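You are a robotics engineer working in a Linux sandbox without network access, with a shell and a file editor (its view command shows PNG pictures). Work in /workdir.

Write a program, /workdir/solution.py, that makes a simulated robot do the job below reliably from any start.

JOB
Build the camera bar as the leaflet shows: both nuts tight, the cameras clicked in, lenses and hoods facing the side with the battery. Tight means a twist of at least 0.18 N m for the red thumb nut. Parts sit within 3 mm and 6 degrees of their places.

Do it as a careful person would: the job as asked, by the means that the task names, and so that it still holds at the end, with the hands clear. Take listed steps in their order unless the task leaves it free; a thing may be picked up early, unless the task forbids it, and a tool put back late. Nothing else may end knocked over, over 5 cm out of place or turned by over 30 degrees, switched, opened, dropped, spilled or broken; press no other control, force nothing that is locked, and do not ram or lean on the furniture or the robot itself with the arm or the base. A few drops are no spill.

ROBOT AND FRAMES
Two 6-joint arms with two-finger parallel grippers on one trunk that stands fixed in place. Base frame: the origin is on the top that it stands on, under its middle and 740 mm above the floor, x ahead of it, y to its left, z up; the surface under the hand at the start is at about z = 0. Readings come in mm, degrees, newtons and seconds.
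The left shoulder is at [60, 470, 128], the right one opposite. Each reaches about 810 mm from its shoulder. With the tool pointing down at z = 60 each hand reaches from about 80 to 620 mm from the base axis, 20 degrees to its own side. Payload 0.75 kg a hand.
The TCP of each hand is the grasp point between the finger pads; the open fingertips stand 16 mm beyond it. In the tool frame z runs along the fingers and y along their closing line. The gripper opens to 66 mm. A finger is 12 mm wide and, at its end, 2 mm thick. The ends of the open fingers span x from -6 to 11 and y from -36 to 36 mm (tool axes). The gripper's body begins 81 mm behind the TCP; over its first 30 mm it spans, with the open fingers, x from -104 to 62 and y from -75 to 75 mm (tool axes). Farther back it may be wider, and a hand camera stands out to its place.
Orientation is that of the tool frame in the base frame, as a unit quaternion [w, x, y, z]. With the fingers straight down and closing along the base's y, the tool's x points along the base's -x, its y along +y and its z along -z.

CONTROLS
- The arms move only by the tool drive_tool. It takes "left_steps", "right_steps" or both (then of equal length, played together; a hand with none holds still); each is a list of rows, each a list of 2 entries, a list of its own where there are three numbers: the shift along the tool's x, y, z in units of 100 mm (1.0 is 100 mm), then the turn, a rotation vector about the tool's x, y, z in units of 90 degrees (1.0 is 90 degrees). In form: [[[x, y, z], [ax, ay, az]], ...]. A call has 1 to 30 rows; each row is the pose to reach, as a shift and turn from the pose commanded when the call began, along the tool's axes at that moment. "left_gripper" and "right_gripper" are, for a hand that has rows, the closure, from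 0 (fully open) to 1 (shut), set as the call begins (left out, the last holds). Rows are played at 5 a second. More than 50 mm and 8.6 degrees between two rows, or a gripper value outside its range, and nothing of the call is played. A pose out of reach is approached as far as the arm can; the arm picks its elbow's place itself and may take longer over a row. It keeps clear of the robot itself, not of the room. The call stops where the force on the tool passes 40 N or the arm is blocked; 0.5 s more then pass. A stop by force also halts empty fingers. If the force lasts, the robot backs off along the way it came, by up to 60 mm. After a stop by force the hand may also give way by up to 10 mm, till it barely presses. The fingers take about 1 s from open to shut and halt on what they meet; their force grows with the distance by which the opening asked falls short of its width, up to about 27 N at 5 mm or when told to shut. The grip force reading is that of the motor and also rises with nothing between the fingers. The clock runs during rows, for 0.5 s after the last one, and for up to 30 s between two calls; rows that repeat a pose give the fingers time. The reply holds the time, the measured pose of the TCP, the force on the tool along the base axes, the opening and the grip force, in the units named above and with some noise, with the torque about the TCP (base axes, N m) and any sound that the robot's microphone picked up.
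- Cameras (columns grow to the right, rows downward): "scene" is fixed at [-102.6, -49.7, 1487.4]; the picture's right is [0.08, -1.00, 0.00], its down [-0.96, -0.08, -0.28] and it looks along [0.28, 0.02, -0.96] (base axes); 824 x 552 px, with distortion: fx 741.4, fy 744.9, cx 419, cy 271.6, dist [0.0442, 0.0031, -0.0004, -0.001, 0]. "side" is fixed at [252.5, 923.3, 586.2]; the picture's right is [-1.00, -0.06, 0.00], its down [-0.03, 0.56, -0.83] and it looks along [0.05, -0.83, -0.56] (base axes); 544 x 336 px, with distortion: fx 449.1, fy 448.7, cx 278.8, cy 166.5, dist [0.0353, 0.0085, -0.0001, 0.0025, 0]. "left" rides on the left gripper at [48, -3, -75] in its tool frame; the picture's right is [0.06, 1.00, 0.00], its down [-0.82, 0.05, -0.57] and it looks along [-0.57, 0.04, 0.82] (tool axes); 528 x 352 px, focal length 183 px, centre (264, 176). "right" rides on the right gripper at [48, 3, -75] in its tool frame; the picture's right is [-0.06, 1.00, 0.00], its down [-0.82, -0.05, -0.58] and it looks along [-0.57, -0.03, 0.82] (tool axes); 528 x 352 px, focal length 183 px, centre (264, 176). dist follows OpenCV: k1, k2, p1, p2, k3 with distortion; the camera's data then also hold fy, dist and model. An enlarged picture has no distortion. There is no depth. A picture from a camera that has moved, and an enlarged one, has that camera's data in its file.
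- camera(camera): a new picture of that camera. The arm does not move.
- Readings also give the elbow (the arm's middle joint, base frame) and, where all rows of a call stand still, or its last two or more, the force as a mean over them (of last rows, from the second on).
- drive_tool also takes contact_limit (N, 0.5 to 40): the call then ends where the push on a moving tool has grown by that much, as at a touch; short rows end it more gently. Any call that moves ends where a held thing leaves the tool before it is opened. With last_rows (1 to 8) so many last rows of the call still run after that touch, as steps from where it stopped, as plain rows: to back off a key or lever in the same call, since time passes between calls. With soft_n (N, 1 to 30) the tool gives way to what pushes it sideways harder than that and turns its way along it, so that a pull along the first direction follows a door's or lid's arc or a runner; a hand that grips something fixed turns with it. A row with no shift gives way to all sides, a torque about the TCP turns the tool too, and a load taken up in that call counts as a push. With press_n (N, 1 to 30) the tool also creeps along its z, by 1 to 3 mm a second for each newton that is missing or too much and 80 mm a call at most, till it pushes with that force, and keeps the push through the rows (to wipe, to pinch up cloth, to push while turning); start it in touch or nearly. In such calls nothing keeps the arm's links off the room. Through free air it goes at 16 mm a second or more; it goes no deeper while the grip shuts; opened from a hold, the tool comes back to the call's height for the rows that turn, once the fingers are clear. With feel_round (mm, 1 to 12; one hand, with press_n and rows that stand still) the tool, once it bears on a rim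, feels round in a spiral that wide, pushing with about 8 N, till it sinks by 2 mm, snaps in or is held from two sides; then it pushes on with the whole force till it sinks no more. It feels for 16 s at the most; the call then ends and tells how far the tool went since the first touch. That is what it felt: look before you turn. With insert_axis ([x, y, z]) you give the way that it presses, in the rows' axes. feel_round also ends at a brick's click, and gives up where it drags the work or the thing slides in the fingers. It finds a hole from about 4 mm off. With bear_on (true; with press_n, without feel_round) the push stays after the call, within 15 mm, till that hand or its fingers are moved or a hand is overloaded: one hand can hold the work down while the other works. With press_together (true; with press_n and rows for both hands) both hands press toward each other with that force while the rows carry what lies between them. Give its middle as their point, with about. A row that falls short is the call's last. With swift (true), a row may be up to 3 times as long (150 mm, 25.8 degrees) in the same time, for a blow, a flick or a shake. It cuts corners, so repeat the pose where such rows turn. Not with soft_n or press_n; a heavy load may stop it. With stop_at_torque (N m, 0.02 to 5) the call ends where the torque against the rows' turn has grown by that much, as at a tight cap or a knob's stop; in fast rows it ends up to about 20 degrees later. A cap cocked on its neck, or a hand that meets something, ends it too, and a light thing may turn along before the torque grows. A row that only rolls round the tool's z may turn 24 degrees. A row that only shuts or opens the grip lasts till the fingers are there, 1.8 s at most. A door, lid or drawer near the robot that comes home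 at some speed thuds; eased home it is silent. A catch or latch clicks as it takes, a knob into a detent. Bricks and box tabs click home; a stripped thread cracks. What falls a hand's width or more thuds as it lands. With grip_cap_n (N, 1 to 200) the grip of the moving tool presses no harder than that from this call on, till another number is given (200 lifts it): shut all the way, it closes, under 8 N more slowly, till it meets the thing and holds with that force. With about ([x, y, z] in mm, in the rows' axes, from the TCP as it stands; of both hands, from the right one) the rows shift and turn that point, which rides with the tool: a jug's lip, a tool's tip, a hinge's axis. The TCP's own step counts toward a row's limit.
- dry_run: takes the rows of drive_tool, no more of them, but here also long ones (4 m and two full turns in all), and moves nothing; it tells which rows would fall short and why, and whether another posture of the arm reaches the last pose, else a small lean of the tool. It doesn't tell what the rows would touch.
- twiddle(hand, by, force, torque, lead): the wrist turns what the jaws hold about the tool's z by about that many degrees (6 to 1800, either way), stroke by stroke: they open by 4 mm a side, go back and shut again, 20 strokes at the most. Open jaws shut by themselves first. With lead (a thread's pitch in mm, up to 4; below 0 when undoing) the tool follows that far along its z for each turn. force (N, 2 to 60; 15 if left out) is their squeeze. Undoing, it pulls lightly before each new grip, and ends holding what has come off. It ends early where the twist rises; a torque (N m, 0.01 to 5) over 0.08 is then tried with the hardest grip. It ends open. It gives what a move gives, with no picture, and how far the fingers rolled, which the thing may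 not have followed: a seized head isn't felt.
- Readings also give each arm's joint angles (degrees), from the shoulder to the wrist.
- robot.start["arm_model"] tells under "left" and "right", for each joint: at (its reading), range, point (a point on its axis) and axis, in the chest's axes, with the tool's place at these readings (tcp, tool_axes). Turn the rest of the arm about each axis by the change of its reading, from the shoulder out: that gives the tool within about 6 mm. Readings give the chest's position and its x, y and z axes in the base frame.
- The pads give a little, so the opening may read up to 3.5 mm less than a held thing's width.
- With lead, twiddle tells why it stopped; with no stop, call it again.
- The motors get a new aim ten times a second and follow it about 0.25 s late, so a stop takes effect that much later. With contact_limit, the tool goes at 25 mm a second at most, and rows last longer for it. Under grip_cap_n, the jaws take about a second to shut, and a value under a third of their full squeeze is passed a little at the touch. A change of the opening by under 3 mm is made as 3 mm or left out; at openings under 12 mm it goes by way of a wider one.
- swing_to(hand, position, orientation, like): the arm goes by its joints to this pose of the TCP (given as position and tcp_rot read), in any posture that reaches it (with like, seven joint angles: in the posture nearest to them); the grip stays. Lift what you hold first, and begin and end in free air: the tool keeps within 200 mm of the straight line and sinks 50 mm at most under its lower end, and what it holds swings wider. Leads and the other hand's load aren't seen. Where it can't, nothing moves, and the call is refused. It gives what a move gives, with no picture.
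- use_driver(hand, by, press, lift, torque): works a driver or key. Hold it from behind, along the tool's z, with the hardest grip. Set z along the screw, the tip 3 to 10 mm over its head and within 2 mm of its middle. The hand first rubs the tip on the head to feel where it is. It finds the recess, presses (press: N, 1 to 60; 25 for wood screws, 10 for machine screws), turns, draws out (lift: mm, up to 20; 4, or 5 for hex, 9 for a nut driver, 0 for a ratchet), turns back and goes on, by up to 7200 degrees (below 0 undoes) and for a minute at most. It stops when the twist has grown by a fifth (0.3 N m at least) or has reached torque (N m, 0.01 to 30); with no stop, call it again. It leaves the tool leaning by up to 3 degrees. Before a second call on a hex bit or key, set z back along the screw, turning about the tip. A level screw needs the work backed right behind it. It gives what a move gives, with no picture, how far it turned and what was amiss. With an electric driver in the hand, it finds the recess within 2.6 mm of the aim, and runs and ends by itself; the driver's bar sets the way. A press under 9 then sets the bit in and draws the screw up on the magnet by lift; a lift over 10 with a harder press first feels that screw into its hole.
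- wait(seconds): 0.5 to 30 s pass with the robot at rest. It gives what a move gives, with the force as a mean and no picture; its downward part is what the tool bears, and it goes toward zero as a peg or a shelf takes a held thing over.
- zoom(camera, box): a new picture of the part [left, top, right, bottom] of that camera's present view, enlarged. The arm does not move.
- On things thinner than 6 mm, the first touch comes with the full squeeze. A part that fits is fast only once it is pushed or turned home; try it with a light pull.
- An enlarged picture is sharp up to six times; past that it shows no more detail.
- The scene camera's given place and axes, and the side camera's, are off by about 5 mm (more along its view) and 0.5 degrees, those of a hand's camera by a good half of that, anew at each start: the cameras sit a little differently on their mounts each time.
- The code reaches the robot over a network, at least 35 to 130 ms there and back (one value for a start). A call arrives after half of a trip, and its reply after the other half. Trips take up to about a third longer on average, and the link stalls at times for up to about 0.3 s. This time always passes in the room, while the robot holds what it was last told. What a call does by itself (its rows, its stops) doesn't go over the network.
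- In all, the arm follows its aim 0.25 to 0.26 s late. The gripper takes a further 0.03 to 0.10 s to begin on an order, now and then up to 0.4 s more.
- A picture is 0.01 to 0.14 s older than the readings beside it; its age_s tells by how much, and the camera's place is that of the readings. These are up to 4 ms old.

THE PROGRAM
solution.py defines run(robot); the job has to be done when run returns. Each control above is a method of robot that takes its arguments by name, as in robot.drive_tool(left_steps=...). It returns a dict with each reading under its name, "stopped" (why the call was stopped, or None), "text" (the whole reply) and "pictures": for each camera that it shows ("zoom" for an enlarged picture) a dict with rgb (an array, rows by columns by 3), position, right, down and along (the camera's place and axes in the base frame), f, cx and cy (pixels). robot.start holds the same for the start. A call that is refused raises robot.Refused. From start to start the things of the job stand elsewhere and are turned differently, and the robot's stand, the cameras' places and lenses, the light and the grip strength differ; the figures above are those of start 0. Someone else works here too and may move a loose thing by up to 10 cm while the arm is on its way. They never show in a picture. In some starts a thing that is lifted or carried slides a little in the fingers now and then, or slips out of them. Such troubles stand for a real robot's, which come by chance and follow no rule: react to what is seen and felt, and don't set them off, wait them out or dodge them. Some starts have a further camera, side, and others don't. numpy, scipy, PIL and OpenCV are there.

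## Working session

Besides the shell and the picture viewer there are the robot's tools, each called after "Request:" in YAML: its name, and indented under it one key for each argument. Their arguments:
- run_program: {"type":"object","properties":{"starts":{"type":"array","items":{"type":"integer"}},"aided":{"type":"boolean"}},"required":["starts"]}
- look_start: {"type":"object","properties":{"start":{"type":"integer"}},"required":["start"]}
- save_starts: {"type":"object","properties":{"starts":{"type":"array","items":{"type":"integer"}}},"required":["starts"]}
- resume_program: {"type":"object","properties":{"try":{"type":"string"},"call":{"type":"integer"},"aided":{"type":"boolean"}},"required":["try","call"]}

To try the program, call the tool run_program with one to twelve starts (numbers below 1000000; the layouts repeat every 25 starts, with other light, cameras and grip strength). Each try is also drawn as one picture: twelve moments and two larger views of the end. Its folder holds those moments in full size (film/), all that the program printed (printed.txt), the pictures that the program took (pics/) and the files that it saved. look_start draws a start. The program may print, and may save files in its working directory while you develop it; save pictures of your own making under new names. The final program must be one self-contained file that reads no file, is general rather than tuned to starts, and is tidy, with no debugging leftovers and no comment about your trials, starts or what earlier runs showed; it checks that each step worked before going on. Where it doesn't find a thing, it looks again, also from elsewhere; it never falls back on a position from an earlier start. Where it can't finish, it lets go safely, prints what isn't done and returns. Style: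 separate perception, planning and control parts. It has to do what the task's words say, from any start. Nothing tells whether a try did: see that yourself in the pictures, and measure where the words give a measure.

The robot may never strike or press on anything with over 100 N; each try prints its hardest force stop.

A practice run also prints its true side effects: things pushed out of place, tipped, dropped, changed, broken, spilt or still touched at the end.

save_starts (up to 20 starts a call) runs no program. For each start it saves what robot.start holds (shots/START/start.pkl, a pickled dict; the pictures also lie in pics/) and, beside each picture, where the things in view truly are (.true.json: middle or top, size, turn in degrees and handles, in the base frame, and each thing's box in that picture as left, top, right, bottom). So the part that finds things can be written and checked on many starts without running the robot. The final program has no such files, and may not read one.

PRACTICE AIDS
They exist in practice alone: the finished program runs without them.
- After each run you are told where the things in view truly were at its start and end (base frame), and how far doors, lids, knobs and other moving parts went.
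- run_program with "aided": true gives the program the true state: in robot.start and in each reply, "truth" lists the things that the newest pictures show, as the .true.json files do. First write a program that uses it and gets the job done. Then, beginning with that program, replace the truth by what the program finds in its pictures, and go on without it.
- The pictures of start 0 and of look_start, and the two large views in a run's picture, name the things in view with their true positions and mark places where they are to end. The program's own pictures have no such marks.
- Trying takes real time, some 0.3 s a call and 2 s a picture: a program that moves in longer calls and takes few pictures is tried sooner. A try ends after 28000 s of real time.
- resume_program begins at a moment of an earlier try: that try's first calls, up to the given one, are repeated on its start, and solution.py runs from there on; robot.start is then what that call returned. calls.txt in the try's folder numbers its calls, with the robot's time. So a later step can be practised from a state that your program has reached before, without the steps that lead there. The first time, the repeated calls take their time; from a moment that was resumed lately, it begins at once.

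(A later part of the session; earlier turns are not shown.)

Request:
run_program:
  starts: [412,413,414,415,416,417,418,419,420,421,422,423]

```text
start 412: the program ran to its end; ended at 1753 s after 971 calls; force stops 0; side effects: none; picture: runs/061_start412/film.png
truly, at the start (base frame, mm): camera bar foot middle [335.0, 10.0, 20.0], turned -90.0 degrees; upright middle [363.0, 429.0, 67.0], turned -90.0 degrees; upright middle [363.0, 364.0, 67.0], turned -90.0 degrees; camera rail middle [436.0, 330.0, 15.0], turned -90.0 degrees; camera cradle middle [190.0, -305.0, 10.0], turned -66.0 degrees; sun hood middle [191.0, 10.0, 14.0], turned -71.0 degrees; camera cradle middle [278.0, -377.0, 14.0], turned -54.0 degrees; sun hood middle [365.0, -295.0, 18.0], turned -90.0 degrees; camera cradle middle [165.0, -170.0, 10.0], turned 14.0 degrees; sun hood middle [385.0, -486.0, 14.0], turned -95.0 degrees; bar battery middle [284.0, 414.0, 36.0], turned 168.0 degrees; green recorder middle [78.0, 122.0, 14.0], turned 5.0 degrees; red thumb nut middle [338.0, 273.0, 12.0], turned 171.0 degrees; red thumb nut middle [592.0, 314.0, 8.0], turned 133.0 degrees; bar camera middle [370.0, -195.0, 18.0], turned -44.0 degrees; bar camera middle [462.0, -24.0, 14.0], turned 78.0 degrees
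truly, at the end (base frame, mm): camera bar foot middle [335.0, 10.0, 20.0], turned -90.0 degrees; upright middle [371.0, 66.0, 77.0], turned 88.0 degrees; upright middle [371.0, -46.0, 77.0], turned 178.0 degrees; camera rail middle [371.0, 10.0, 124.0], turned -89.0 degrees; camera cradle middle [372.0, -100.0, 136.0], turned 90.0 degrees; sun hood middle [362.0, 120.0, 189.0], turned -90.0 degrees; camera cradle middle [371.0, 10.0, 136.0], turned -90.0 degrees; sun hood middle [363.0, 10.0, 189.0], turned -90.0 degrees; camera cradle middle [369.0, 120.0, 136.0], turned -90.0 degrees; sun hood middle [364.0, -101.0, 189.0], turned -90.0 degrees; bar battery middle [304.0, 70.0, 46.0], turned 0.0 degrees; green recorder middle [306.0, -49.0, 28.0], turned -90.0 degrees; red thumb nut middle [371.0, 66.0, 133.0], turned 147.0 degrees; red thumb nut middle [371.0, -46.0, 133.0], turned 148.0 degrees; bar camera middle [372.0, -100.0, 168.0], turned -90.0 degrees; bar camera middle [371.0, 10.0, 168.0], turned -90.0 degrees

start 413: the program ran to its end; ended at 2072 s after 1194 calls; force stops 0; side effects: none; picture: runs/061_start413/film.png
truly, at the start (base frame, mm): camera bar foot middle [354.0, -43.0, 20.0], turned -80.0 degrees; upright middle [390.0, 365.0, 67.0], turned -90.0 degrees; upright middle [390.0, 300.0, 67.0], turned -90.0 degrees; camera rail middle [462.0, 265.0, 15.0], turned -90.0 degrees; camera cradle middle [169.0, -169.0, 10.0], turned -84.0 degrees; sun hood middle [307.0, -244.0, 18.0], turned 159.0 degrees; camera cradle middle [332.0, -596.0, 10.0], turned 5.0 degrees; sun hood middle [355.0, -344.0, 18.0], turned 77.0 degrees; camera cradle middle [524.0, -491.0, 10.0], turned 95.0 degrees; sun hood middle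 [264.0, -437.0, 18.0], turned -7.0 degrees; bar battery middle [67.0, 307.0, 32.0], turned 36.0 degrees; green recorder middle [565.0, 338.0, 14.0], turned 133.0 degrees; red thumb nut middle [339.0, 272.0, 12.0], turned 160.0 degrees; red thumb nut middle [338.0, 438.0, 8.0], turned 158.0 degrees; bar camera middle [551.0, -387.0, 14.0], turned 8.0 degrees; bar camera middle [598.0, -304.0, 14.0], turned 174.0 degrees
truly, at the end (base frame, mm): camera bar foot middle [354.0, -43.0, 20.0], turned -80.0 degrees; upright middle [380.0, 18.0, 77.0], turned -81.0 degrees; upright middle [399.0, -92.0, 77.0], turned -81.0 degrees; camera rail middle [390.0, -37.0, 124.0], turned -80.0 degrees; camera cradle middle [371.0, 71.0, 136.0], turned -81.0 degrees; sun hood middle [382.0, -39.0, 189.0], turned -80.0 degrees; camera cradle middle [409.0, -146.0, 136.0], turned -80.0 degrees; sun hood middle [364.0, 70.0, 189.0], turned -82.0 degrees; camera cradle middle [390.0, -38.0, 136.0], turned 100.0 degrees; sun hood middle [401.0, -147.0, 189.0], turned -80.0 degrees; bar battery middle [313.0, 12.0, 46.0], turned 10.0 degrees; green recorder middle [336.0, -107.0, 28.0], turned -80.0 degrees; red thumb nut middle [380.0, 18.0, 133.0], turned 75.0 degrees; red thumb nut middle [399.0, -92.0, 133.0], turned -57.0 degrees; bar camera middle [371.0, 71.0, 168.0], turned -80.0 degrees; bar camera middle [409.0, -146.0, 168.0], turned -80.0 degrees
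Trying again: the left hand was stopped (stopped in row 10 (left hand): the held thing left the tool; the commanded pose is now the measured one).
Trying again: the left hand was stopped (stopped in row 11 (left hand): the held thing left the tool; the commanded pose is now the measured one).

start 414: the program ran to its end; ended at 1960 s after 1060 calls; force stops 0; side effects: none; picture: runs/061_start414/film.png
truly, at the start (base frame, mm): camera bar foot middle [308.0, -45.0, 20.0], turned -89.0 degrees; upright middle [332.0, 364.0, 67.0], turned -91.0 degrees; upright middle [331.0, 299.0, 67.0], turned -91.0 degrees; camera rail middle [403.0, 263.0, 15.0], turned -91.0 degrees; camera cradle middle [283.0, -266.0, 14.0], turned -93.0 degrees; sun hood middle [32.0, 131.0, 14.0], turned -62.0 degrees; camera cradle middle [97.0, -197.0, 10.0], turned 94.0 degrees; sun hood middle [315.0, -345.0, 18.0], turned -90.0 degrees; camera cradle middle [250.0, -444.0, 14.0], turned -23.0 degrees; sun hood middle [350.0, -557.0, 14.0], turned -129.0 degrees; bar battery middle [247.0, 291.0, 36.0], turned -115.0 degrees; green recorder middle [230.0, 195.0, 18.0], turned -91.0 degrees; red thumb nut middle [330.0, 224.0, 12.0], turned -91.0 degrees; red thumb nut middle [432.0, 60.0, 8.0], turned -65.0 degrees; bar camera middle [215.0, -275.0, 18.0], turned -79.0 degrees; bar camera middle [529.0, -334.0, 14.0], turned -59.0 degrees
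truly, at the end (base frame, mm): camera bar foot middle [308.0, -45.0, 20.0], turned -89.0 degrees; upright middle [344.0, -100.0, 77.0], turned -92.0 degrees; upright middle [343.0, 12.0, 77.0], turned 89.0 degrees; camera rail middle [344.0, -44.0, 124.0], turned -89.0 degrees; camera cradle middle [344.0, -45.0, 136.0], turned 91.0 degrees; sun hood middle [335.0, 66.0, 189.0], turned -89.0 degrees; camera cradle middle [342.0, 66.0, 136.0], turned -89.0 degrees; sun hood middle [337.0, -45.0, 189.0], turned -89.0 degrees; camera cradle middle [346.0, -154.0, 136.0], turned 91.0 degrees; sun hood middle [338.0, -154.0, 189.0], turned -89.0 degrees; bar battery middle [276.0, 15.0, 46.0], turned 1.0 degrees; green recorder middle [281.0, -106.0, 28.0], turned -89.0 degrees; red thumb nut middle [343.0, 12.0, 133.0], turned 135.0 degrees; red thumb nut middle [344.0, -100.0, 133.0], turned 66.0 degrees; bar camera middle [342.0, 66.0, 168.0], turned -89.0 degrees; bar camera middle [346.0, -154.0, 168.0], turned -89.0 degrees

start 415: the program ran to its end; ended at 1811 s after 1007 calls; force stops 0; side effects: none; picture: runs/061_start415/film.png
truly, at the start (base frame, mm): camera bar foot middle [342.0, -72.0, 20.0], turned 25.0 degrees; upright middle [378.0, 366.0, 67.0], turned -87.0 degrees; upright middle [382.0, 301.0, 67.0], turned -87.0 degrees; camera rail middle [455.0, 271.0, 15.0], turned -87.0 degrees; camera cradle middle [365.0, -545.0, 10.0], turned 74.0 degrees; sun hood middle [546.0, -449.0, 14.0], turned -170.0 degrees; camera cradle middle [295.0, -433.0, 14.0], turned -88.0 degrees; sun hood middle [343.0, -335.0, 18.0], turned 126.0 degrees; camera cradle middle [496.0, -527.0, 10.0], turned -90.0 degrees; sun hood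 middle [447.0, -373.0, 18.0], turned 92.0 degrees; bar battery middle [273.0, 364.0, 36.0], turned 70.0 degrees; green recorder middle [297.0, 266.0, 18.0], turned 170.0 degrees; red thumb nut middle [386.0, 227.0, 12.0], turned -87.0 degrees; red thumb nut middle [472.0, 74.0, 8.0], turned 147.0 degrees; bar camera middle [439.0, -254.0, 18.0], turned 171.0 degrees; bar camera middle [317.0, -248.0, 18.0], turned 80.0 degrees
truly, at the end (base frame, mm): camera bar foot middle [342.0, -72.0, 20.0], turned 25.0 degrees; upright middle [377.0, -16.0, 77.0], turned 115.0 degrees; upright middle [277.0, -63.0, 77.0], turned -66.0 degrees; camera rail middle [327.0, -39.0, 124.0], turned 26.0 degrees; camera cradle middle [327.0, -39.0, 136.0], turned 26.0 degrees; sun hood middle [430.0, 2.0, 189.0], turned 25.0 degrees; camera cradle middle [426.0, 9.0, 136.0], turned 25.0 degrees; sun hood middle [231.0, -92.0, 189.0], turned 25.0 degrees; camera cradle middle [228.0, -86.0, 136.0], turned 25.0 degrees; sun hood middle [329.0, -45.0, 189.0], turned 25.0 degrees; bar battery middle [300.0, -125.0, 46.0], turned 115.0 degrees; green recorder middle [408.0, -73.0, 28.0], turned -155.0 degrees; red thumb nut middle [277.0, -63.0, 133.0], turned -22.0 degrees; red thumb nut middle [377.0, -16.0, 133.0], turned 146.0 degrees; bar camera middle [327.0, -39.0, 168.0], turned 25.0 degrees; bar camera middle [426.0, 9.0, 168.0], turned 25.0 degrees
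Trying again: the nut is not where it was.
Trying again: the hood does not sit right.

start 416: the program ran to its end; ended at 1978 s after 1068 calls; force stops 0; side effects: none; picture: runs/061_start416/film.png
truly, at the start (base frame, mm): camera bar foot middle [323.0, -46.0, 20.0], turned -96.0 degrees; upright middle [390.0, 365.0, 67.0], turned -90.0 degrees; upright middle [390.0, 300.0, 67.0], turned -90.0 degrees; camera rail middle [462.0, 265.0, 15.0], turned -90.0 degrees; camera cradle middle [450.0, -144.0, 10.0], turned -65.0 degrees; sun hood middle [72.0, -169.0, 14.0], turned 78.0 degrees; camera cradle middle [248.0, -319.0, 14.0], turned -92.0 degrees; sun hood middle [344.0, -320.0, 18.0], turned 3.0 degrees; camera cradle middle [56.0, -276.0, 10.0], turned -99.0 degrees; sun hood middle [531.0, -357.0, 14.0], turned -91.0 degrees; bar battery middle [239.0, 460.0, 32.0], turned 96.0 degrees; green recorder middle [290.0, 195.0, 18.0], turned -90.0 degrees; red thumb nut middle [390.0, 225.0, 12.0], turned -90.0 degrees; red thumb nut middle [560.0, 363.0, 8.0], turned 83.0 degrees; bar camera middle [370.0, -262.0, 18.0], turned 78.0 degrees; bar camera middle [434.0, -577.0, 14.0], turned 80.0 degrees
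truly, at the end (base frame, mm): camera bar foot middle [323.0, -46.0, 20.0], turned -96.0 degrees; upright middle [365.0, 5.0, 77.0], turned 173.0 degrees; upright middle [353.0, -106.0, 77.0], turned -97.0 degrees; camera rail middle [359.0, -51.0, 124.0], turned 85.0 degrees; camera cradle middle [359.0, -51.0, 136.0], turned 84.0 degrees; sun hood middle [351.0, -50.0, 189.0], turned -96.0 degrees; camera cradle middle [349.0, -160.0, 136.0], turned 84.0 degrees; sun hood middle [342.0, -159.0, 189.0], turned -96.0 degrees; camera cradle middle [369.0, 59.0, 136.0], turned 85.0 degrees; sun hood middle [363.0, 60.0, 189.0], turned -96.0 degrees; bar battery middle [300.0, 17.0, 46.0], turned -6.0 degrees; green recorder middle [288.0, -102.0, 28.0], turned -96.0 degrees; red thumb nut middle [365.0, 5.0, 133.0], turned 81.0 degrees; red thumb nut middle [353.0, -106.0, 133.0], turned 137.0 degrees; bar camera middle [349.0, -160.0, 168.0], turned -96.0 degrees; bar camera middle [359.0, -51.0, 168.0], turned -97.0 degrees
Trying again: the right hand was stopped (stopped in row 8 (right hand): the held thing left the tool; the commanded pose is now the measured one).

start 417: the program ran to its end; ended at 2118 s after 1173 calls; force stops 0; side effects: none; picture: runs/061_start417/film.png
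truly, at the start (base frame, mm): camera bar foot middle [354.0, 11.0, 20.0], turned -93.0 degrees; upright middle [374.0, 440.0, 67.0], turned -86.0 degrees; upright middle [378.0, 375.0, 67.0], turned -86.0 degrees; camera rail middle [453.0, 345.0, 15.0], turned -86.0 degrees; camera cradle middle [476.0, 4.0, 10.0], turned 64.0 degrees; sun hood middle [435.0, -394.0, 18.0], turned -98.0 degrees; camera cradle middle [304.0, -396.0, 14.0], turned -37.0 degrees; sun hood middle [365.0, -295.0, 18.0], turned -90.0 degrees; camera cradle middle [328.0, -487.0, 10.0], turned -11.0 degrees; sun hood middle [201.0, -21.0, 14.0], turned 13.0 degrees; bar battery middle [310.0, 399.0, 36.0], turned -160.0 degrees; green recorder middle [262.0, 270.0, 18.0], turned 108.0 degrees; red thumb nut middle [382.0, 332.0, 12.0], turned 102.0 degrees; red thumb nut middle [246.0, 132.0, 8.0], turned -172.0 degrees; bar camera middle [413.0, -206.0, 18.0], turned -163.0 degrees; bar camera middle [508.0, -498.0, 14.0], turned -92.0 degrees
truly, at the end (base frame, mm): camera bar foot middle [354.0, 11.0, 20.0], turned -93.0 degrees; upright middle [393.0, 65.0, 77.0], turned -3.0 degrees; upright middle [387.0, -47.0, 77.0], turned -4.0 degrees; camera rail middle [391.0, 10.0, 124.0], turned -92.0 degrees; camera cradle middle [390.0, 10.0, 136.0], turned -92.0 degrees; sun hood middle [383.0, 10.0, 189.0], turned -92.0 degrees; camera cradle middle [386.0, -100.0, 136.0], turned -92.0 degrees; sun hood middle [378.0, -100.0, 189.0], turned -92.0 degrees; camera cradle middle [395.0, 120.0, 136.0], turned -92.0 degrees; sun hood middle [387.0, 121.0, 189.0], turned -93.0 degrees; bar battery middle [326.0, 73.0, 46.0], turned -3.0 degrees; green recorder middle [323.0, -47.0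, 28.0], turned 87.0 degrees; red thumb nut middle [387.0, -47.0, 133.0], turned 12.0 degrees; red thumb nut middle [393.0, 65.0, 133.0], turned 20.0 degrees; bar camera middle [390.0, 10.0, 168.0], turned -92.0 degrees; bar camera middle [386.0, -100.0, 168.0], turned -93.0 degrees
Trying again: the upright has slid in the hand.
Trying again: the nut is not where it was.

start 418: the program ran to its end; ended at 1880 s after 1020 calls; force stops 0; side effects: none; picture: runs/061_start418/film.png
truly, at the start (base frame, mm): camera bar foot middle [295.0, 0.0, 20.0], turned -164.0 degrees; upright middle [390.0, 365.0, 67.0], turned -90.0 degrees; upright middle [390.0, 300.0, 67.0], turned -90.0 degrees; camera rail middle [462.0, 265.0, 15.0], turned -90.0 degrees; camera cradle middle [37.0, -310.0, 10.0], turned 85.0 degrees; sun hood middle [394.0, -252.0, 18.0], turned -3.0 degrees; camera cradle middle [551.0, -316.0, 10.0], turned -102.0 degrees; sun hood middle [344.0, -370.0, 18.0], turned 12.0 degrees; camera cradle middle [453.0, -352.0, 14.0], turned 39.0 degrees; sun hood middle [215.0, -548.0, 14.0], turned 27.0 degrees; bar battery middle [48.0, 219.0, 32.0], turned 151.0 degrees; green recorder middle [303.0, 217.0, 18.0], turned -172.0 degrees; red thumb nut middle [328.0, 316.0, 12.0], turned -96.0 degrees; red thumb nut middle [515.0, 312.0, 8.0], turned -158.0 degrees; bar camera middle [238.0, -153.0, 14.0], turned -61.0 degrees; bar camera middle [353.0, -582.0, 14.0], turned 69.0 degrees
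truly, at the end (base frame, mm): camera bar foot middle [295.0, 0.0, 20.0], turned -164.0 degrees; upright middle [252.0, -50.0, 77.0], turned -76.0 degrees; upright middle [359.0, -19.0, 77.0], turned -76.0 degrees; camera rail middle [306.0, -35.0, 124.0], turned 16.0 degrees; camera cradle middle [201.0, -64.0, 136.0], turned -164.0 degrees; sun hood middle [305.0, -27.0, 189.0], turned -164.0 degrees; camera cradle middle [412.0, -5.0, 136.0], turned -164.0 degrees; sun hood middle [411.0, 3.0, 189.0], turned -164.0 degrees; camera cradle middle [307.0, -35.0, 136.0], turned 16.0 degrees; sun hood middle [199.0, -56.0, 189.0], turned -164.0 degrees; bar battery middle [344.0, 46.0, 46.0], turned -74.0 degrees; green recorder middle [229.0, 11.0, 28.0], turned -164.0 degrees; red thumb nut middle [359.0, -19.0, 133.0], turned -157.0 degrees; red thumb nut middle [252.0, -50.0, 133.0], turned -16.0 degrees; bar camera middle [307.0, -35.0, 168.0], turned -164.0 degrees; bar camera middle [201.0, -64.0, 168.0], turned -164.0 degrees
Trying again: the camera is not where it was.
Trying again: the fingers did not shut on the nut.

start 419: the program ran to its end; ended at 1979 s after 1106 calls; force stops 0; side effects: none; picture: runs/061_start419/film.png
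truly, at the start (base frame, mm): camera bar foot middle [340.0, -50.0, 20.0], turned -87.0 degrees; upright middle [385.0, 383.0, 67.0], turned -93.0 degrees; upright middle [381.0, 319.0, 67.0], turned -93.0 degrees; camera rail middle [451.0, 279.0, 15.0], turned -93.0 degrees; camera cradle middle [203.0, 83.0, 10.0], turned 88.0 degrees; sun hood middle [377.0, -242.0, 18.0], turned -28.0 degrees; camera cradle middle [328.0, -562.0, 10.0], turned 165.0 degrees; sun hood middle [389.0, -356.0, 18.0], turned -29.0 degrees; camera cradle middle [103.0, -283.0, 10.0], turned -135.0 degrees; sun hood middle [342.0, -444.0, 18.0], turned 137.0 degrees; bar battery middle [367.0, 474.0, 32.0], turned -135.0 degrees; green recorder middle [537.0, 286.0, 14.0], turned -60.0 degrees; red thumb nut middle [336.0, 308.0, 12.0], turned -94.0 degrees; red thumb nut middle [466.0, 49.0, 8.0], turned -115.0 degrees; bar camera middle [194.0, -131.0, 14.0], turned 114.0 degrees; bar camera middle [297.0, -262.0, 18.0], turned -13.0 degrees
truly, at the end (base frame, mm): camera bar foot middle [340.0, -50.0, 20.0], turned -87.0 degrees; upright middle [379.0, -104.0, 77.0], turned 2.0 degrees; upright middle [372.0, 8.0, 77.0], turned -178.0 degrees; camera rail middle [375.0, -47.0, 124.0], turned -87.0 degrees; camera cradle middle [370.0, 63.0, 136.0], turned 92.0 degrees; sun hood middle [375.0, -157.0, 189.0], turned -87.0 degrees; camera cradle middle [381.0, -157.0, 136.0], turned 93.0 degrees; sun hood middle [363.0, 63.0, 189.0], turned -89.0 degrees; camera cradle middle [375.0, -47.0, 136.0], turned 93.0 degrees; sun hood middle [367.0, -48.0, 189.0], turned -87.0 degrees; bar battery middle [305.0, 9.0, 46.0], turned 3.0 degrees; green recorder middle [314.0, -111.0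, 28.0], turned 93.0 degrees; red thumb nut middle [372.0, 8.0, 133.0], turned 11.0 degrees; red thumb nut middle [379.0, -104.0, 133.0], turned -34.0 degrees; bar camera middle [375.0, -47.0, 168.0], turned -87.0 degrees; bar camera middle [381.0, -157.0, 168.0], turned -87.0 degrees

start 420: the program ran to its end; ended at 2152 s after 1148 calls; force stops 0; side effects: none; picture: runs/061_start420/film.png
truly, at the start (base frame, mm): camera bar foot middle [289.0, 8.0, 20.0], turned -90.0 degrees; upright middle [340.0, 415.0, 67.0], turned -90.0 degrees; upright middle [340.0, 350.0, 67.0], turned -90.0 degrees; camera rail middle [412.0, 315.0, 15.0], turned -90.0 degrees; camera cradle middle [334.0, -191.0, 14.0], turned 62.0 degrees; sun hood middle [570.0, -329.0, 14.0], turned 31.0 degrees; camera cradle middle [292.0, -509.0, 10.0], turned -70.0 degrees; sun hood middle [285.0, -310.0, 18.0], turned 73.0 degrees; camera cradle middle [133.0, -68.0, 10.0], turned -26.0 degrees; sun hood middle [395.0, -303.0, 18.0], turned 87.0 degrees; bar battery middle [271.0, 530.0, 32.0], turned 50.0 degrees; green recorder middle [9.0, 196.0, 14.0], turned -98.0 degrees; red thumb nut middle [294.0, 359.0, 12.0], turned -117.0 degrees; red thumb nut middle [432.0, -32.0, 8.0], turned 119.0 degrees; bar camera middle [413.0, 79.0, 14.0], turned -148.0 degrees; bar camera middle [225.0, -388.0, 18.0], turned 115.0 degrees
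truly, at the end (base frame, mm): camera bar foot middle [289.0, 8.0, 20.0], turned -90.0 degrees; upright middle [324.0, -48.0, 77.0], turned -92.0 degrees; upright middle [325.0, 64.0, 77.0], turned -92.0 degrees; camera rail middle [325.0, 8.0, 124.0], turned -90.0 degrees; camera cradle middle [325.0, -103.0, 136.0], turned -90.0 degrees; sun hood middle [318.0, -103.0, 189.0], turned -90.0 degrees; camera cradle middle [325.0, 8.0, 136.0], turned -89.0 degrees; sun hood middle [318.0, 119.0, 189.0], turned -91.0 degrees; camera cradle middle [324.0, 118.0, 136.0], turned 89.0 degrees; sun hood middle [318.0, 7.0, 189.0], turned -90.0 degrees; bar battery middle [257.0, 68.0, 47.0], turned 0.0 degrees; green recorder middle [260.0, -52.0, 28.0], turned -90.0 degrees; red thumb nut middle [325.0, 64.0, 133.0], turned 137.0 degrees; red thumb nut middle [324.0, -48.0, 133.0], turned 36.0 degrees; bar camera middle [325.0, 8.0, 168.0], turned -90.0 degrees; bar camera middle [325.0, -103.0, 168.0], turned -90.0 degrees
Trying again: the nut is not where it was.
Trying again: the fingers did not shut on the nut.

start 421: the program ran to its end; ended at 3274 s after 1378 calls; force stops 0; side effects: none; picture: runs/061_start421/film.png
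truly, at the start (base frame, mm): camera bar foot middle [330.0, -4.0, 20.0], turned 162.0 degrees; upright middle [362.0, 372.0, 67.0], turned -88.0 degrees; upright middle [364.0, 307.0, 67.0], turned -88.0 degrees; camera rail middle [437.0, 274.0, 15.0], turned -88.0 degrees; camera cradle middle [382.0, -158.0, 10.0], turned 102.0 degrees; sun hood middle [177.0, -190.0, 14.0], turned -127.0 degrees; camera cradle middle [458.0, -353.0, 14.0], turned -119.0 degrees; sun hood middle [365.0, -345.0, 18.0], turned -90.0 degrees; camera cradle middle [96.0, -252.0, 10.0], turned 92.0 degrees; sun hood middle [337.0, -569.0, 14.0], turned 161.0 degrees; bar battery middle [240.0, 316.0, 36.0], turned -26.0 degrees; green recorder middle [267.0, 199.0, 18.0], turned -88.0 degrees; red thumb nut middle [322.0, 260.0, 12.0], turned 48.0 degrees; red thumb nut middle [368.0, 172.0, 12.0], turned -88.0 degrees; bar camera middle [550.0, -363.0, 14.0], turned 166.0 degrees; bar camera middle [297.0, -420.0, 18.0], turned 1.0 degrees
truly, at the end (base frame, mm): camera bar foot middle [330.0, -4.0, 20.0], turned 162.0 degrees; upright middle [266.0, -20.0, 77.0], turned 71.0 degrees; upright middle [372.0, -55.0, 77.0], turned -109.0 degrees; camera rail middle [319.0, -38.0, 124.0], turned -17.0 degrees; camera cradle middle [319.0, -38.0, 136.0], turned 163.0 degrees; sun hood middle [215.0, 1.0, 189.0], turned 162.0 degrees; camera cradle middle [424.0, -71.0, 136.0], turned -17.0 degrees; sun hood middle [427.0, -64.0, 189.0], turned 162.0 degrees; camera cradle middle [214.0, -5.0, 136.0], turned 162.0 degrees; sun hood middle [321.0, -32.0, 189.0], turned 162.0 degrees; bar battery middle [397.0, 7.0, 46.0], turned -108.0 degrees; green recorder middle [282.0,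 42.0, 28.0], turned -18.0 degrees; red thumb nut middle [266.0, -20.0, 133.0], turned 141.0 degrees; red thumb nut middle [372.0, -55.0, 133.0], turned -2.0 degrees; bar camera middle [214.0, -5.0, 168.0], turned 162.0 degrees; bar camera middle [319.0, -38.0, 168.0], turned 162.0 degrees
Trying again: the cradle is not where it was.
Trying again: the hood is not where it was.
Trying again: the hood is not where it was.
Trying again: no hood can be taken as things lie.
Trying again: no hood can be taken as things lie.

start 422: the program ran to its end; ended at 2015 s after 1145 calls; force stops 0; side effects: none; picture: runs/061_start422/film.png
truly, at the start (base frame, mm): camera bar foot middle [335.0, -40.0, 20.0], turned -90.0 degrees; upright middle [348.0, 388.0, 67.0], turned -92.0 degrees; upright middle [346.0, 323.0, 67.0], turned -92.0 degrees; camera rail middle [416.0, 285.0, 15.0], turned -92.0 degrees; camera cradle middle [566.0, -468.0, 10.0], turned 174.0 degrees; sun hood middle [189.0, -124.0, 14.0], turned -169.0 degrees; camera cradle middle [271.0, -324.0, 14.0], turned -10.0 degrees; sun hood middle [374.0, -312.0, 18.0], turned 27.0 degrees; camera cradle middle [352.0, -425.0, 14.0], turned -159.0 degrees; sun hood middle [224.0, -560.0, 14.0], turned -112.0 degrees; bar battery middle [77.0, 113.0, 32.0], turned 113.0 degrees; green recorder middle [231.0, 364.0, 18.0], turned -178.0 degrees; red thumb nut middle [329.0, 265.0, 12.0], turned -178.0 degrees; red thumb nut middle [256.0, 281.0, 12.0], turned 98.0 degrees; bar camera middle [186.0, -320.0, 14.0], turned -85.0 degrees; bar camera middle [463.0, 14.0, 14.0], turned -122.0 degrees
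truly, at the end (base frame, mm): camera bar foot middle [335.0, -40.0, 20.0], turned -90.0 degrees; upright middle [371.0, 16.0, 77.0], turned -1.0 degrees; upright middle [371.0, -96.0, 77.0], turned 88.0 degrees; camera rail middle [371.0, -41.0, 124.0], turned -89.0 degrees; camera cradle middle [371.0, -41.0, 136.0], turned 91.0 degrees; sun hood middle [362.0, 70.0, 189.0], turned -90.0 degrees; camera cradle middle [369.0, 69.0, 136.0], turned -89.0 degrees; sun hood middle [363.0, -42.0, 189.0], turned -90.0 degrees; camera cradle middle [372.0, -151.0, 136.0], turned 91.0 degrees; sun hood middle [364.0, -151.0, 189.0], turned -90.0 degrees; bar battery middle [304.0, 21.0, 46.0], turned 0.0 degrees; green recorder middle [306.0, -100.0, 28.0], turned -90.0 degrees; red thumb nut middle [371.0, -96.0, 133.0], turned -96.0 degrees; red thumb nut middle [371.0, 16.0, 133.0], turned -19.0 degrees; bar camera middle [372.0, -151.0, 168.0], turned -90.0 degrees; bar camera middle [369.0, 69.0, 168.0], turned -90.0 degrees

start 423: the program ran to its end; ended at 1875 s after 1046 calls; force stops 0; side effects: none; picture: runs/061_start423/film.png
truly, at the start (base frame, mm): camera bar foot middle [331.0, 2.0, 20.0], turned -12.0 degrees; upright middle [390.0, 365.0, 67.0], turned -90.0 degrees; upright middle [390.0, 300.0, 67.0], turned -90.0 degrees; camera rail middle [462.0, 265.0, 15.0], turned -90.0 degrees; camera cradle middle [236.0, -578.0, 10.0], turned -156.0 degrees; sun hood middle [191.0, -259.0, 14.0], turned 90.0 degrees; camera cradle middle [306.0, -145.0, 10.0], turned 176.0 degrees; sun hood middle [312.0, -351.0, 18.0], turned -116.0 degrees; camera cradle middle [298.0, -239.0, 14.0], turned 110.0 degrees; sun hood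 middle [461.0, -367.0, 18.0], turned 3.0 degrees; bar battery middle [309.0, 293.0, 36.0], turned 54.0 degrees; green recorder middle [290.0, 195.0, 18.0], turned -90.0 degrees; red thumb nut middle [390.0, 225.0, 12.0], turned -90.0 degrees; red thumb nut middle [125.0, 293.0, 8.0], turned -90.0 degrees; bar camera middle [394.0, -141.0, 14.0], turned -107.0 degrees; bar camera middle [54.0, -135.0, 14.0], turned 30.0 degrees
truly, at the end (base frame, mm): camera bar foot middle [331.0, 2.0, 20.0], turned -12.0 degrees; upright middle [393.0, 26.0, 77.0], turned -13.0 degrees; upright middle [285.0, 49.0, 77.0], turned -13.0 degrees; camera rail middle [339.0, 38.0, 124.0], turned -11.0 degrees; camera cradle middle [338.0, 38.0, 136.0], turned -12.0 degrees; sun hood middle [444.0, 9.0, 189.0], turned -13.0 degrees; camera cradle middle [231.0, 59.0, 136.0], turned 168.0 degrees; sun hood middle [336.0, 31.0, 189.0], turned -13.0 degrees; camera cradle middle [446.0, 16.0, 136.0], turned 167.0 degrees; sun hood middle [228.0, 53.0, 189.0], turned -12.0 degrees; bar battery middle [266.0, -15.0, 46.0], turned 78.0 degrees; green recorder middle [384.0, -39.0, 28.0], turned -12.0 degrees; red thumb nut middle [285.0, 49.0, 133.0], turned 139.0 degrees; red thumb nut middle [393.0, 26.0, 133.0], turned 118.0 degrees; bar camera middle [338.0, 38.0, 168.0], turned -13.0 degrees; bar camera middle [231.0, 59.0, 168.0], turned -12.0 degrees
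Trying again: the hood is not where it was.
```

```bash
cd /workdir; for s in 418 420; do echo "== $s"; grep -B16 "MISHAP the fingers" runs/061_start$s/log.txt | cut -c1-170; done; echo; grep -c "did not shut on the nut" runs/05[1369]_*/printed.txt | grep -v ":0"
```

```text
== 418
 341    settle [0.27 0.34 -4.95 0.3 0.17 -0.05]
 342    settle [-0.62 0.22 2.58 0.1 0.05 -0.16]
 343    settle [-0.28 -0.33 2.43 -0.07 -0.06 0.02]
 348   turned 23.50 [-1.32 -0.49 -1.32 -2.05 3.73 39.79] None
 351    settle [0.33 0.1 0.81 -0 -0 0.34]
 355   turned 23.60 [-1.26 -0.18 0.44 -2.29 3.48 39.77] None
 358    settle [0.6 0.16 -3.33 0.28 0.14 -0.16]
 359    settle [-1.14 1.04 0.44 0.14 0.05 -0.04]
 360    settle [0.27 -1.06 0.2 -0.6 -0.35 0.18]
 365   turned 23.60 [-2.18 0.18 1.99 -1.59 3.77 39.88] None
 368    settle [0.13 -0.25 -1.66 -0.31 -0.1 0.11]
 372   turned 24.30 [-0.57 -0.03 4.71 -2.15 3.58 40.24] None
 375    settle [0.34 -0.11 -3.83 -0.09 0.01 0.13]
 376    settle [-0.22 0.05 -8.52 0.2 0.22 -0.13]
 377    settle [-0.71 0.12 -3.59 0.42 0.34 -0.16]
 380     ! drive_tool stopped in row 2 (left hand): the held thing left the tool; the commanded pose is now the measured one []
 380 MISHAP the fingers did not shut on the nut 
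== 420
 432   stud 0.45 9.32 [0.83 -1.47 0.01 0.01 0 0]
 432   line up 0.70 1.24
 433    settle [-0.06 -0.55 0.41 -0.14 -0.01 -0.04]
 434   landed [0 0] [-0.86 -0.22 0.04] [7.3 -14.1 3.7]
 435   landed [0 0] [-1.27 -0.44 -7.25] [-0.9 2.2 4.1]
 438   drawn back 0 [1.05 1.2 0.23 0.02 -0.41 0.13]
 440   build 0.75 231.57 [-0.8 0.33 0.46 0.24 0.48 0.47]
 440   refine rail 2 0.77 111.52 [-0.08 -0.2 -0.03 -0.13 0.03 0.06]
 440   refine foot 1 0.76 113.46 [0.52 -0.01 -0.02 -0.1 -0.13 -0.43]
 440   seat 0.70 44.68 [-0.12 -0.26 7.16 0.29 1.46 -1.36]
 440   stroke left 33 [-62.88 44.4 37.37 0.02 90.06 -160]
 440   travel left [-63 45 30 0 97 -160] 2
 444   build 0.72 329.81 [0.76 -0.43 -0.03 -0.09 -0.06 -0.22]
 444   refine rail 3 0.69 166.63 [-0.09 -0.01 -0.01 0.06 0.1 0.08]
 444   refine foot 1 0.75 161.12 [0.07 0.03 0.01 -0.09 -0 -0.06]
 445    settle [0.62 -0.07 -0.16 -0.01 -0.09 0.18]
 447 MISHAP the fingers did not shut on the nut 

runs/056_start304/printed.txt:1
```

```bash
cd /workdir && awk '/MISHAP the hood is not where/ && !s {s=NR} {a[NR]=$0} END{for(i=s-14;i<=s+175;i++) print a[i]}' runs/061_start421/log.txt | grep -v "review \(built\|cam\|hood\|batt\|rec\|cradle\|nut\)\|settle\|neighbour" | cut -c1-160
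```

```text
 635   travel right [6 5 70 -4 103 15] 2
 638   travel right [13 11 60 4 107 -27] 2
 641   travel right [18 21 53 16 98 -65] 2
 644   travel right [8 -5 35 0 30 0] 2
 646   travel left [-28 20 49 -8 103 31] 2
 649   travel left [-24 25 52 9 106 42] 2
 652   found hood 0.63 [438.45 415.49 42.05] [-1 0.1 0.2]
 652 == checkpoint cradle sim 1483 s, real 1955 s, cpu 282 s
 652   plan hood [438.45 415.49 42.05] left cost 15.0 relay tilt 39/38 end [90 140 0] w 49.5
 652   travel left [19 17 98 -35 85 -66] 2
 656   inspect hood 0.50 145.28 [0.04 -7.07 4.28 -6.45 -9.32 -1.2]
 656   reconsidered True 0.50 6.85 0.58 12.90 [-0 -0 1]
 656   reconsidered False 0.58 12.90 0.63 27.45 [0.02 -0.93 -0.36]
 656    colour [0.13 -0.11 0.08]
 656 MISHAP the hood is not where it was 
 658   travel left [-8 -5 35 0 30 0] 2
 669   review build 0.84 [0.17 0.29 0.41 0.12 -0.07 0.05]
 669   absent? True
 669   absent? True
 669   travel right [0 2 74 4 107 137] 2
 672   travel right [25 5 77 11 100 134] 2
 675   travel right [45 10 72 15 88 120] 2
 678   travel right [8 -5 35 0 30 0] 2
 680   travel left [-46 1 73 -5 104 15] 2
 683   travel left [-45 -5 84 5 110 -20] 2
 686   travel left [-32 -12 93 9 106 -95] 2
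 689   travel left [-8 -5 35 0 30 0] 2
 691   travel right [1 -35 108 5 111 138] 2
 694   travel right [5 -31 112 28 105 125] 2
 697   travel right [34 -26 113 24 93 -59] 2
 701   travel right [8 -5 35 0 30 0] 2
 703   travel left [-66 8 67 -2 111 76] 2
 706   travel left [-60 -4 88 1 107 157] 2
 709   travel left [-35 -25 114 12 108 145] 2
 712   travel left [-8 -5 35 0 30 0] 2
 715   travel right [6 5 70 -4 103 15] 2
 718   travel right [13 11 60 4 107 -27] 2
 721   travel right [18 21 53 16 98 -65] 2
 724   found hood 0.62 [553.03 581.44 15.59] [0 0.1 -1]
 724 == checkpoint cradle sim 1756 s, real 2326 s, cpu 431 s
 724   plan cradle [95.84 -255.6 10.02] right cost 0.1 last tilt 5/4 end [319 -39 127] w 34.8
 724   plan cradle [320.4 -120.38 19.16] right cost 0.3 last tilt 10/9 end [319 -39 127] w 34.8
 724   travel right [46 16 92 11 70 121] 3
 729   inspect cradle 0.84 203.92 [0.83 -0.33 -8.83 0.43 -4.87 0.08]
 729   reconsidered True 0.84 79.90 0.84 80.07 [0 0 1]
 729   reconsidered False 0.84 80.07 0.84 80.12 [0.01 0.01 1]
 729    colour [0.03 0.01 -0.62]
 729    own edges 0.87 124.41
 729   plan cradle [320.36 -120.76 10.36] right cost 1.1 last tilt 4/4 end [319 -39 127] w 34.8
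 732   inspect cradle 0.81 245.78 [0.28 0.19 0.37 0.29 -0.29 -0.01]
 736   grip 34.20 34.80 [-0.4 -0.36 -0.66 0.02 -0.01 -0.02]
 739   held 0.75 252.77 [0.8 -0.95 -0.01 0.13 0.47 0.02]
 739   travel right [57 32 56 4 93 75] 3
 741 == checkpoint over cradle sim 1796 s, real 2373 s, cpu 438 s
 743   held 0.82 237.43 [-0.31 0.13 4.84 -0.81 0.24 -0.12]
 743   build 0.78 274.78 [0.6 -0.31 -0.32 0.12 -0.1 -0.11]
 743   refine rail 4 0.72 116.98 [-0.04 -0.02 -0 -0.05 0.09 0.02]
 743   refine foot 1 0.85 151.80 [0.05 0.01 -0.02 -0.06 0.03 0.03]
 743   refine rail 1 0.83 44.78 [-0.17 0.02 -0.03 -0 0.09 -0.03]
 743   line up 1.72 0.76
 745   landed [0 0] [-0.59 -0.42 -7.07] [3.5 3.5 3.6]
 748   held 0.81 205.66 [0.11 -0 -0.05 -0.03 0.46 0.01]
 748   build 0.79 292.08 [-0.15 -0.08 -0.08 0.06 0.08 0.04]
 748   refine rail 4 0.74 139.91 [-0.04 -0.04 0.02 -0.15 0.11 0.02]
 748   refine foot 1 0.85 146.61 [0.01 -0 -0.03 -0.06 0.03 -0.03]
 748   refine rail 1 0.84 55.60 [-0.19 0 -0.05 -0.08 0.07 -0.07]
 748   down [-0.07 -0.22 -0.04 0.56 0.22 -0.69] [4.5 7.6 16.6]
 750   drawn back 0 [-0.3 -0.72 -0.61 -0.13 0.14 0.03]
 752   build 0.76 338.59 [0.05 0.07 0.22 -0.1 0.06 0.03]
 752   refine rail 4 0.67 143.67 [0.06 -0.04 -0 -0.03 0.1 -0.03]
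 752   refine foot 1 0.84 183.18 [0.02 0.01 -0 -0.02 -0.05 0.05]
 752   seat 0.83 216.97 [0.39 0.13 0.15 -0.71 -0.5 -0.63]
 752 == checkpoint cradle sim 1808 s, real 2394 s, cpu 440 s
 752   plan cradle [95.84 -255.6 10.02] right cost 0.1 last tilt 5/4 end [215 -6 127] w 34.8
 752   travel right [82 -16 132 -1 69 -10] 3
 756   inspect cradle 0.77 245.59 [0.79 1.38 0.86 0.06 -0.19 0.06]
 756   plan cradle [96.6 -254.24 10.86] right cost 0.2 last tilt 4/4 end [215 -6 127] w 34.8
 759   inspect cradle 0.76 243.32 [0.14 0.06 0.79 0.1 0.3 0.2]
 761   grip 34.20 34.80 [0.42 -0.77 -0.28 -0.17 -0.03 0.29]
 764   held 0.75 247.84 [-1.51 -1.01 0.02 -0.02 -0.5 -0.13]
 764   travel right [74 27 63 -6 90 -89] 3
 766 == checkpoint over cradle sim 1832 s, real 2418 s, cpu 442 s
 768   held 0.73 214.77 [0.23 0.04 7.99 0.23 3.73 -0.37]
 768   build 0.74 189.59 [-0.4 -0.22 0.2 0.02 -0.13 0.06]
 768   refine rail 5 0.69 39.85 [-0.05 -0.3 -0.01 -0.06 -0 -0.24]
 768   refine foot 1 0.76 147.02 [0.01 0.02 0.02 -0.07 0 0.01]
 768   refine rail 1 0.75 24.87 [-0.02 -0.05 -0 -0.02 0 -0.01]
 768   line up 1.35 3.98
 771   held 0.75 225.93 [0.03 -0.04 -0.22 0.36 0.03 0.11]
 771   build 0.74 187.08 [0.05 0.03 -0.4 -0 0.04 0.03]
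 771   refine rail 5 0.70 43.78 [0.13 0.35 0.01 -0.04 0.05 0.32]
 771   refine foot 1 0.76 138.93 [-0.04 -0.07 0 0.07 -0.03 -0.05]
 771   refine rail 1 0.78 30.89 [0.09 0.34 0.01 0.01 -0.01 0.31]
 771   line up 1.62 0.88
 775   landed [0 0] [0.3 0.63 -2.56] [1.2 4.5 3.9]
 776   landed [0 0] [-0.49 0.59 -8.41] [1.2 1.3 2.1]
 779   held 0.76 186.70 [0.04 -0.03 0.03 0.09 0.12 0.04]
 779   build 0.77 177.04 [-0.02 -0.02 -0.61 0.5 -0.08 -0.12]
 779   refine rail 5 0.67 47.40 [-0.1 -0.52 0.02 -0.04 0.05 -0.32]
 779   refine foot 1 0.81 126.32 [0.04 0.22 -0.04 -0.24 -0.08 0.06]
 779   refine rail 1 0.76 33.08 [-0.01 -0.23 0.02 0 0.05 -0.14]
 779   down [-0.29 -0.36 0.39 0.03 -0.31 -0.46] [4.2 11.4 3.9]
 781   drawn back 0 [-1.14 0.78 -0.51 -0.15 0.14 -0.3]
 783   build 0.77 203.49 [0.31 0.12 1.09 -0.59 0.3 0.27]
 783   refine rail 5 0.66 51.51 [0.21 0.7 -0.03 -0.05 -0.04 0.54]
 783   refine foot 1 0.80 156.65 [-0.12 -0.23 0.06 0.16 0.09 -0.13]
 783   seat 0.75 202.44 [0.55 -0.29 -0.85 -0.65 0.78 -1.35]
 783 == checkpoint camera sim 1852 s, real 2450 s, cpu 445 s
 783   plan camera [552.02 -366.3 14.02] right cost 8.0 relay tilt 0/0 end [103 -84 14] w 52
 783   plan camera [268.47 -320.23 18.02] right cost 5.4 last tilt 44/44 end [425 -72 138] w 52
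 783   plan camera [297.74 -424.1 18.03] right cost 6.9 relay tilt 37/52 end [170 -120 0] w 52
 783   travel right [25 27 91 9 106 12] 4
 788   inspect camera 0.85 92.17 [1.07 1.81 1.93 -0.23 0.33 -0.25]
 788    lenses [-0.01 0 -0]
 788    lenses [-0.02 0 -0]
 788   plan camera [269.57 -318.55 19.73] right cost 5.4 last tilt 45/44 end [425 -72 138] w 52
 791   inspect camera 0.85 93.41 [-0.23 0.02 1.75 -0.17 0.08 0]
 791    lenses [-0.02 -0.01 0]
 791    lenses [-0.01 -0.02 -0.01]
 794   grip 51.10 52.00 [-0.09 0.02 0.21 0.44 0.08 0.11]
 797   held 0.85 86.38 [-0.24 -1.02 0.4 0.37 0.37 -0.06]
 797    lenses [-0.01 -0.01 -0.02]
 797    lenses [-0.02 -0.05 -0.01]
 797   travel right [7 16 87 90 80 -125] 3
 801   shown 0.82 [-0.94 2.34 8.24 -0.58 0.13 0.15]
 801    lenses [-0.14 -0 0.03]
 801    lenses [1.99 2.06 2.06]
 801   plan camera [498.69 -211.9 322.98] right cost 10.3 relay tilt -/44 end [83 -244 14] w 52
 801   travel right [105 7 131 -30 79 -29] 3
 806   held 0.86 87.29 [0.06 0.09 0.03 0.11 -0.09 0.01]
 806    lenses [-0.14 -0.02 -0.08]
 806    lenses [0.03 -0.07 -0.06]
 810   drawn back 1 [-0.98 0.75 -1.23 -0.15 0.28 -0.15]
 812   inspect camera 0.78 92.46 [-0.3 -1.73 0.96 -0.12 -0.16 -0.22]
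 812    lenses [-0.12 -0.03 -0.02]
 812    lenses [-0.02 -0.05 -0.06]
 812   plan camera [109.32 -260.87 15.07] right cost 5.8 last tilt 44/44 end [425 -72 138] w 52
 812   travel right [23 -3 137 35 79 -144] 3
 816   inspect camera 0.84 86.43 [1.1 -0.49 1.42 0.09 0.41 -0.09]
 816    lenses [-0 -0.01 -0]
 816    lenses [-0 -0 -0]
 816   plan camera [110.39 -261.4 15.2] right cost 5.9 last tilt 45/44 end [425 -72 138] w 52
 819   inspect camera 0.84 86.93 [0.2 0.05 1.33 -0.01 0.31 0.05]
 819    lenses [-0 -0]
 819    lenses [-0 0 -0]
 821   grip 51.10 52.00 [-0.18 -0.44 0.12 -0.01 -0.07 -0.05]
 824   held 0.84 88.32 [-0.74 -1.29 0.46 0.26 0.32 0.22]
 824   travel right [39 12 89 33 44 130] 3
 827 == checkpoint over camera sim 1941 s, real 2552 s, cpu 461 s
 829   held 0.84 72.82 [0.06 0.1 0.2 0 0.15 -0.03]
 829   build 0.76 177.17 [-0.19 -0.29 -0.41 0.27 -0.54 0]
 829   refine rail 6 0.72 116.19 [-0.26 -0.6 -0.01 -0.16 0.07 0.31]
 829   refine foot 1 0.82 62.00 [0.16 0.04 0.01 -0.06 0.01 -0.11]
 829   refine cradle 1 0.76 76.69 [0.05 0.04 -0.02 0.02 -0.04 -0.13]
 829   line up 0.84 1.23
 831   landed [0 0] [-0.93 -0.38 -6.05] [1.5 2.2 2.5]
```

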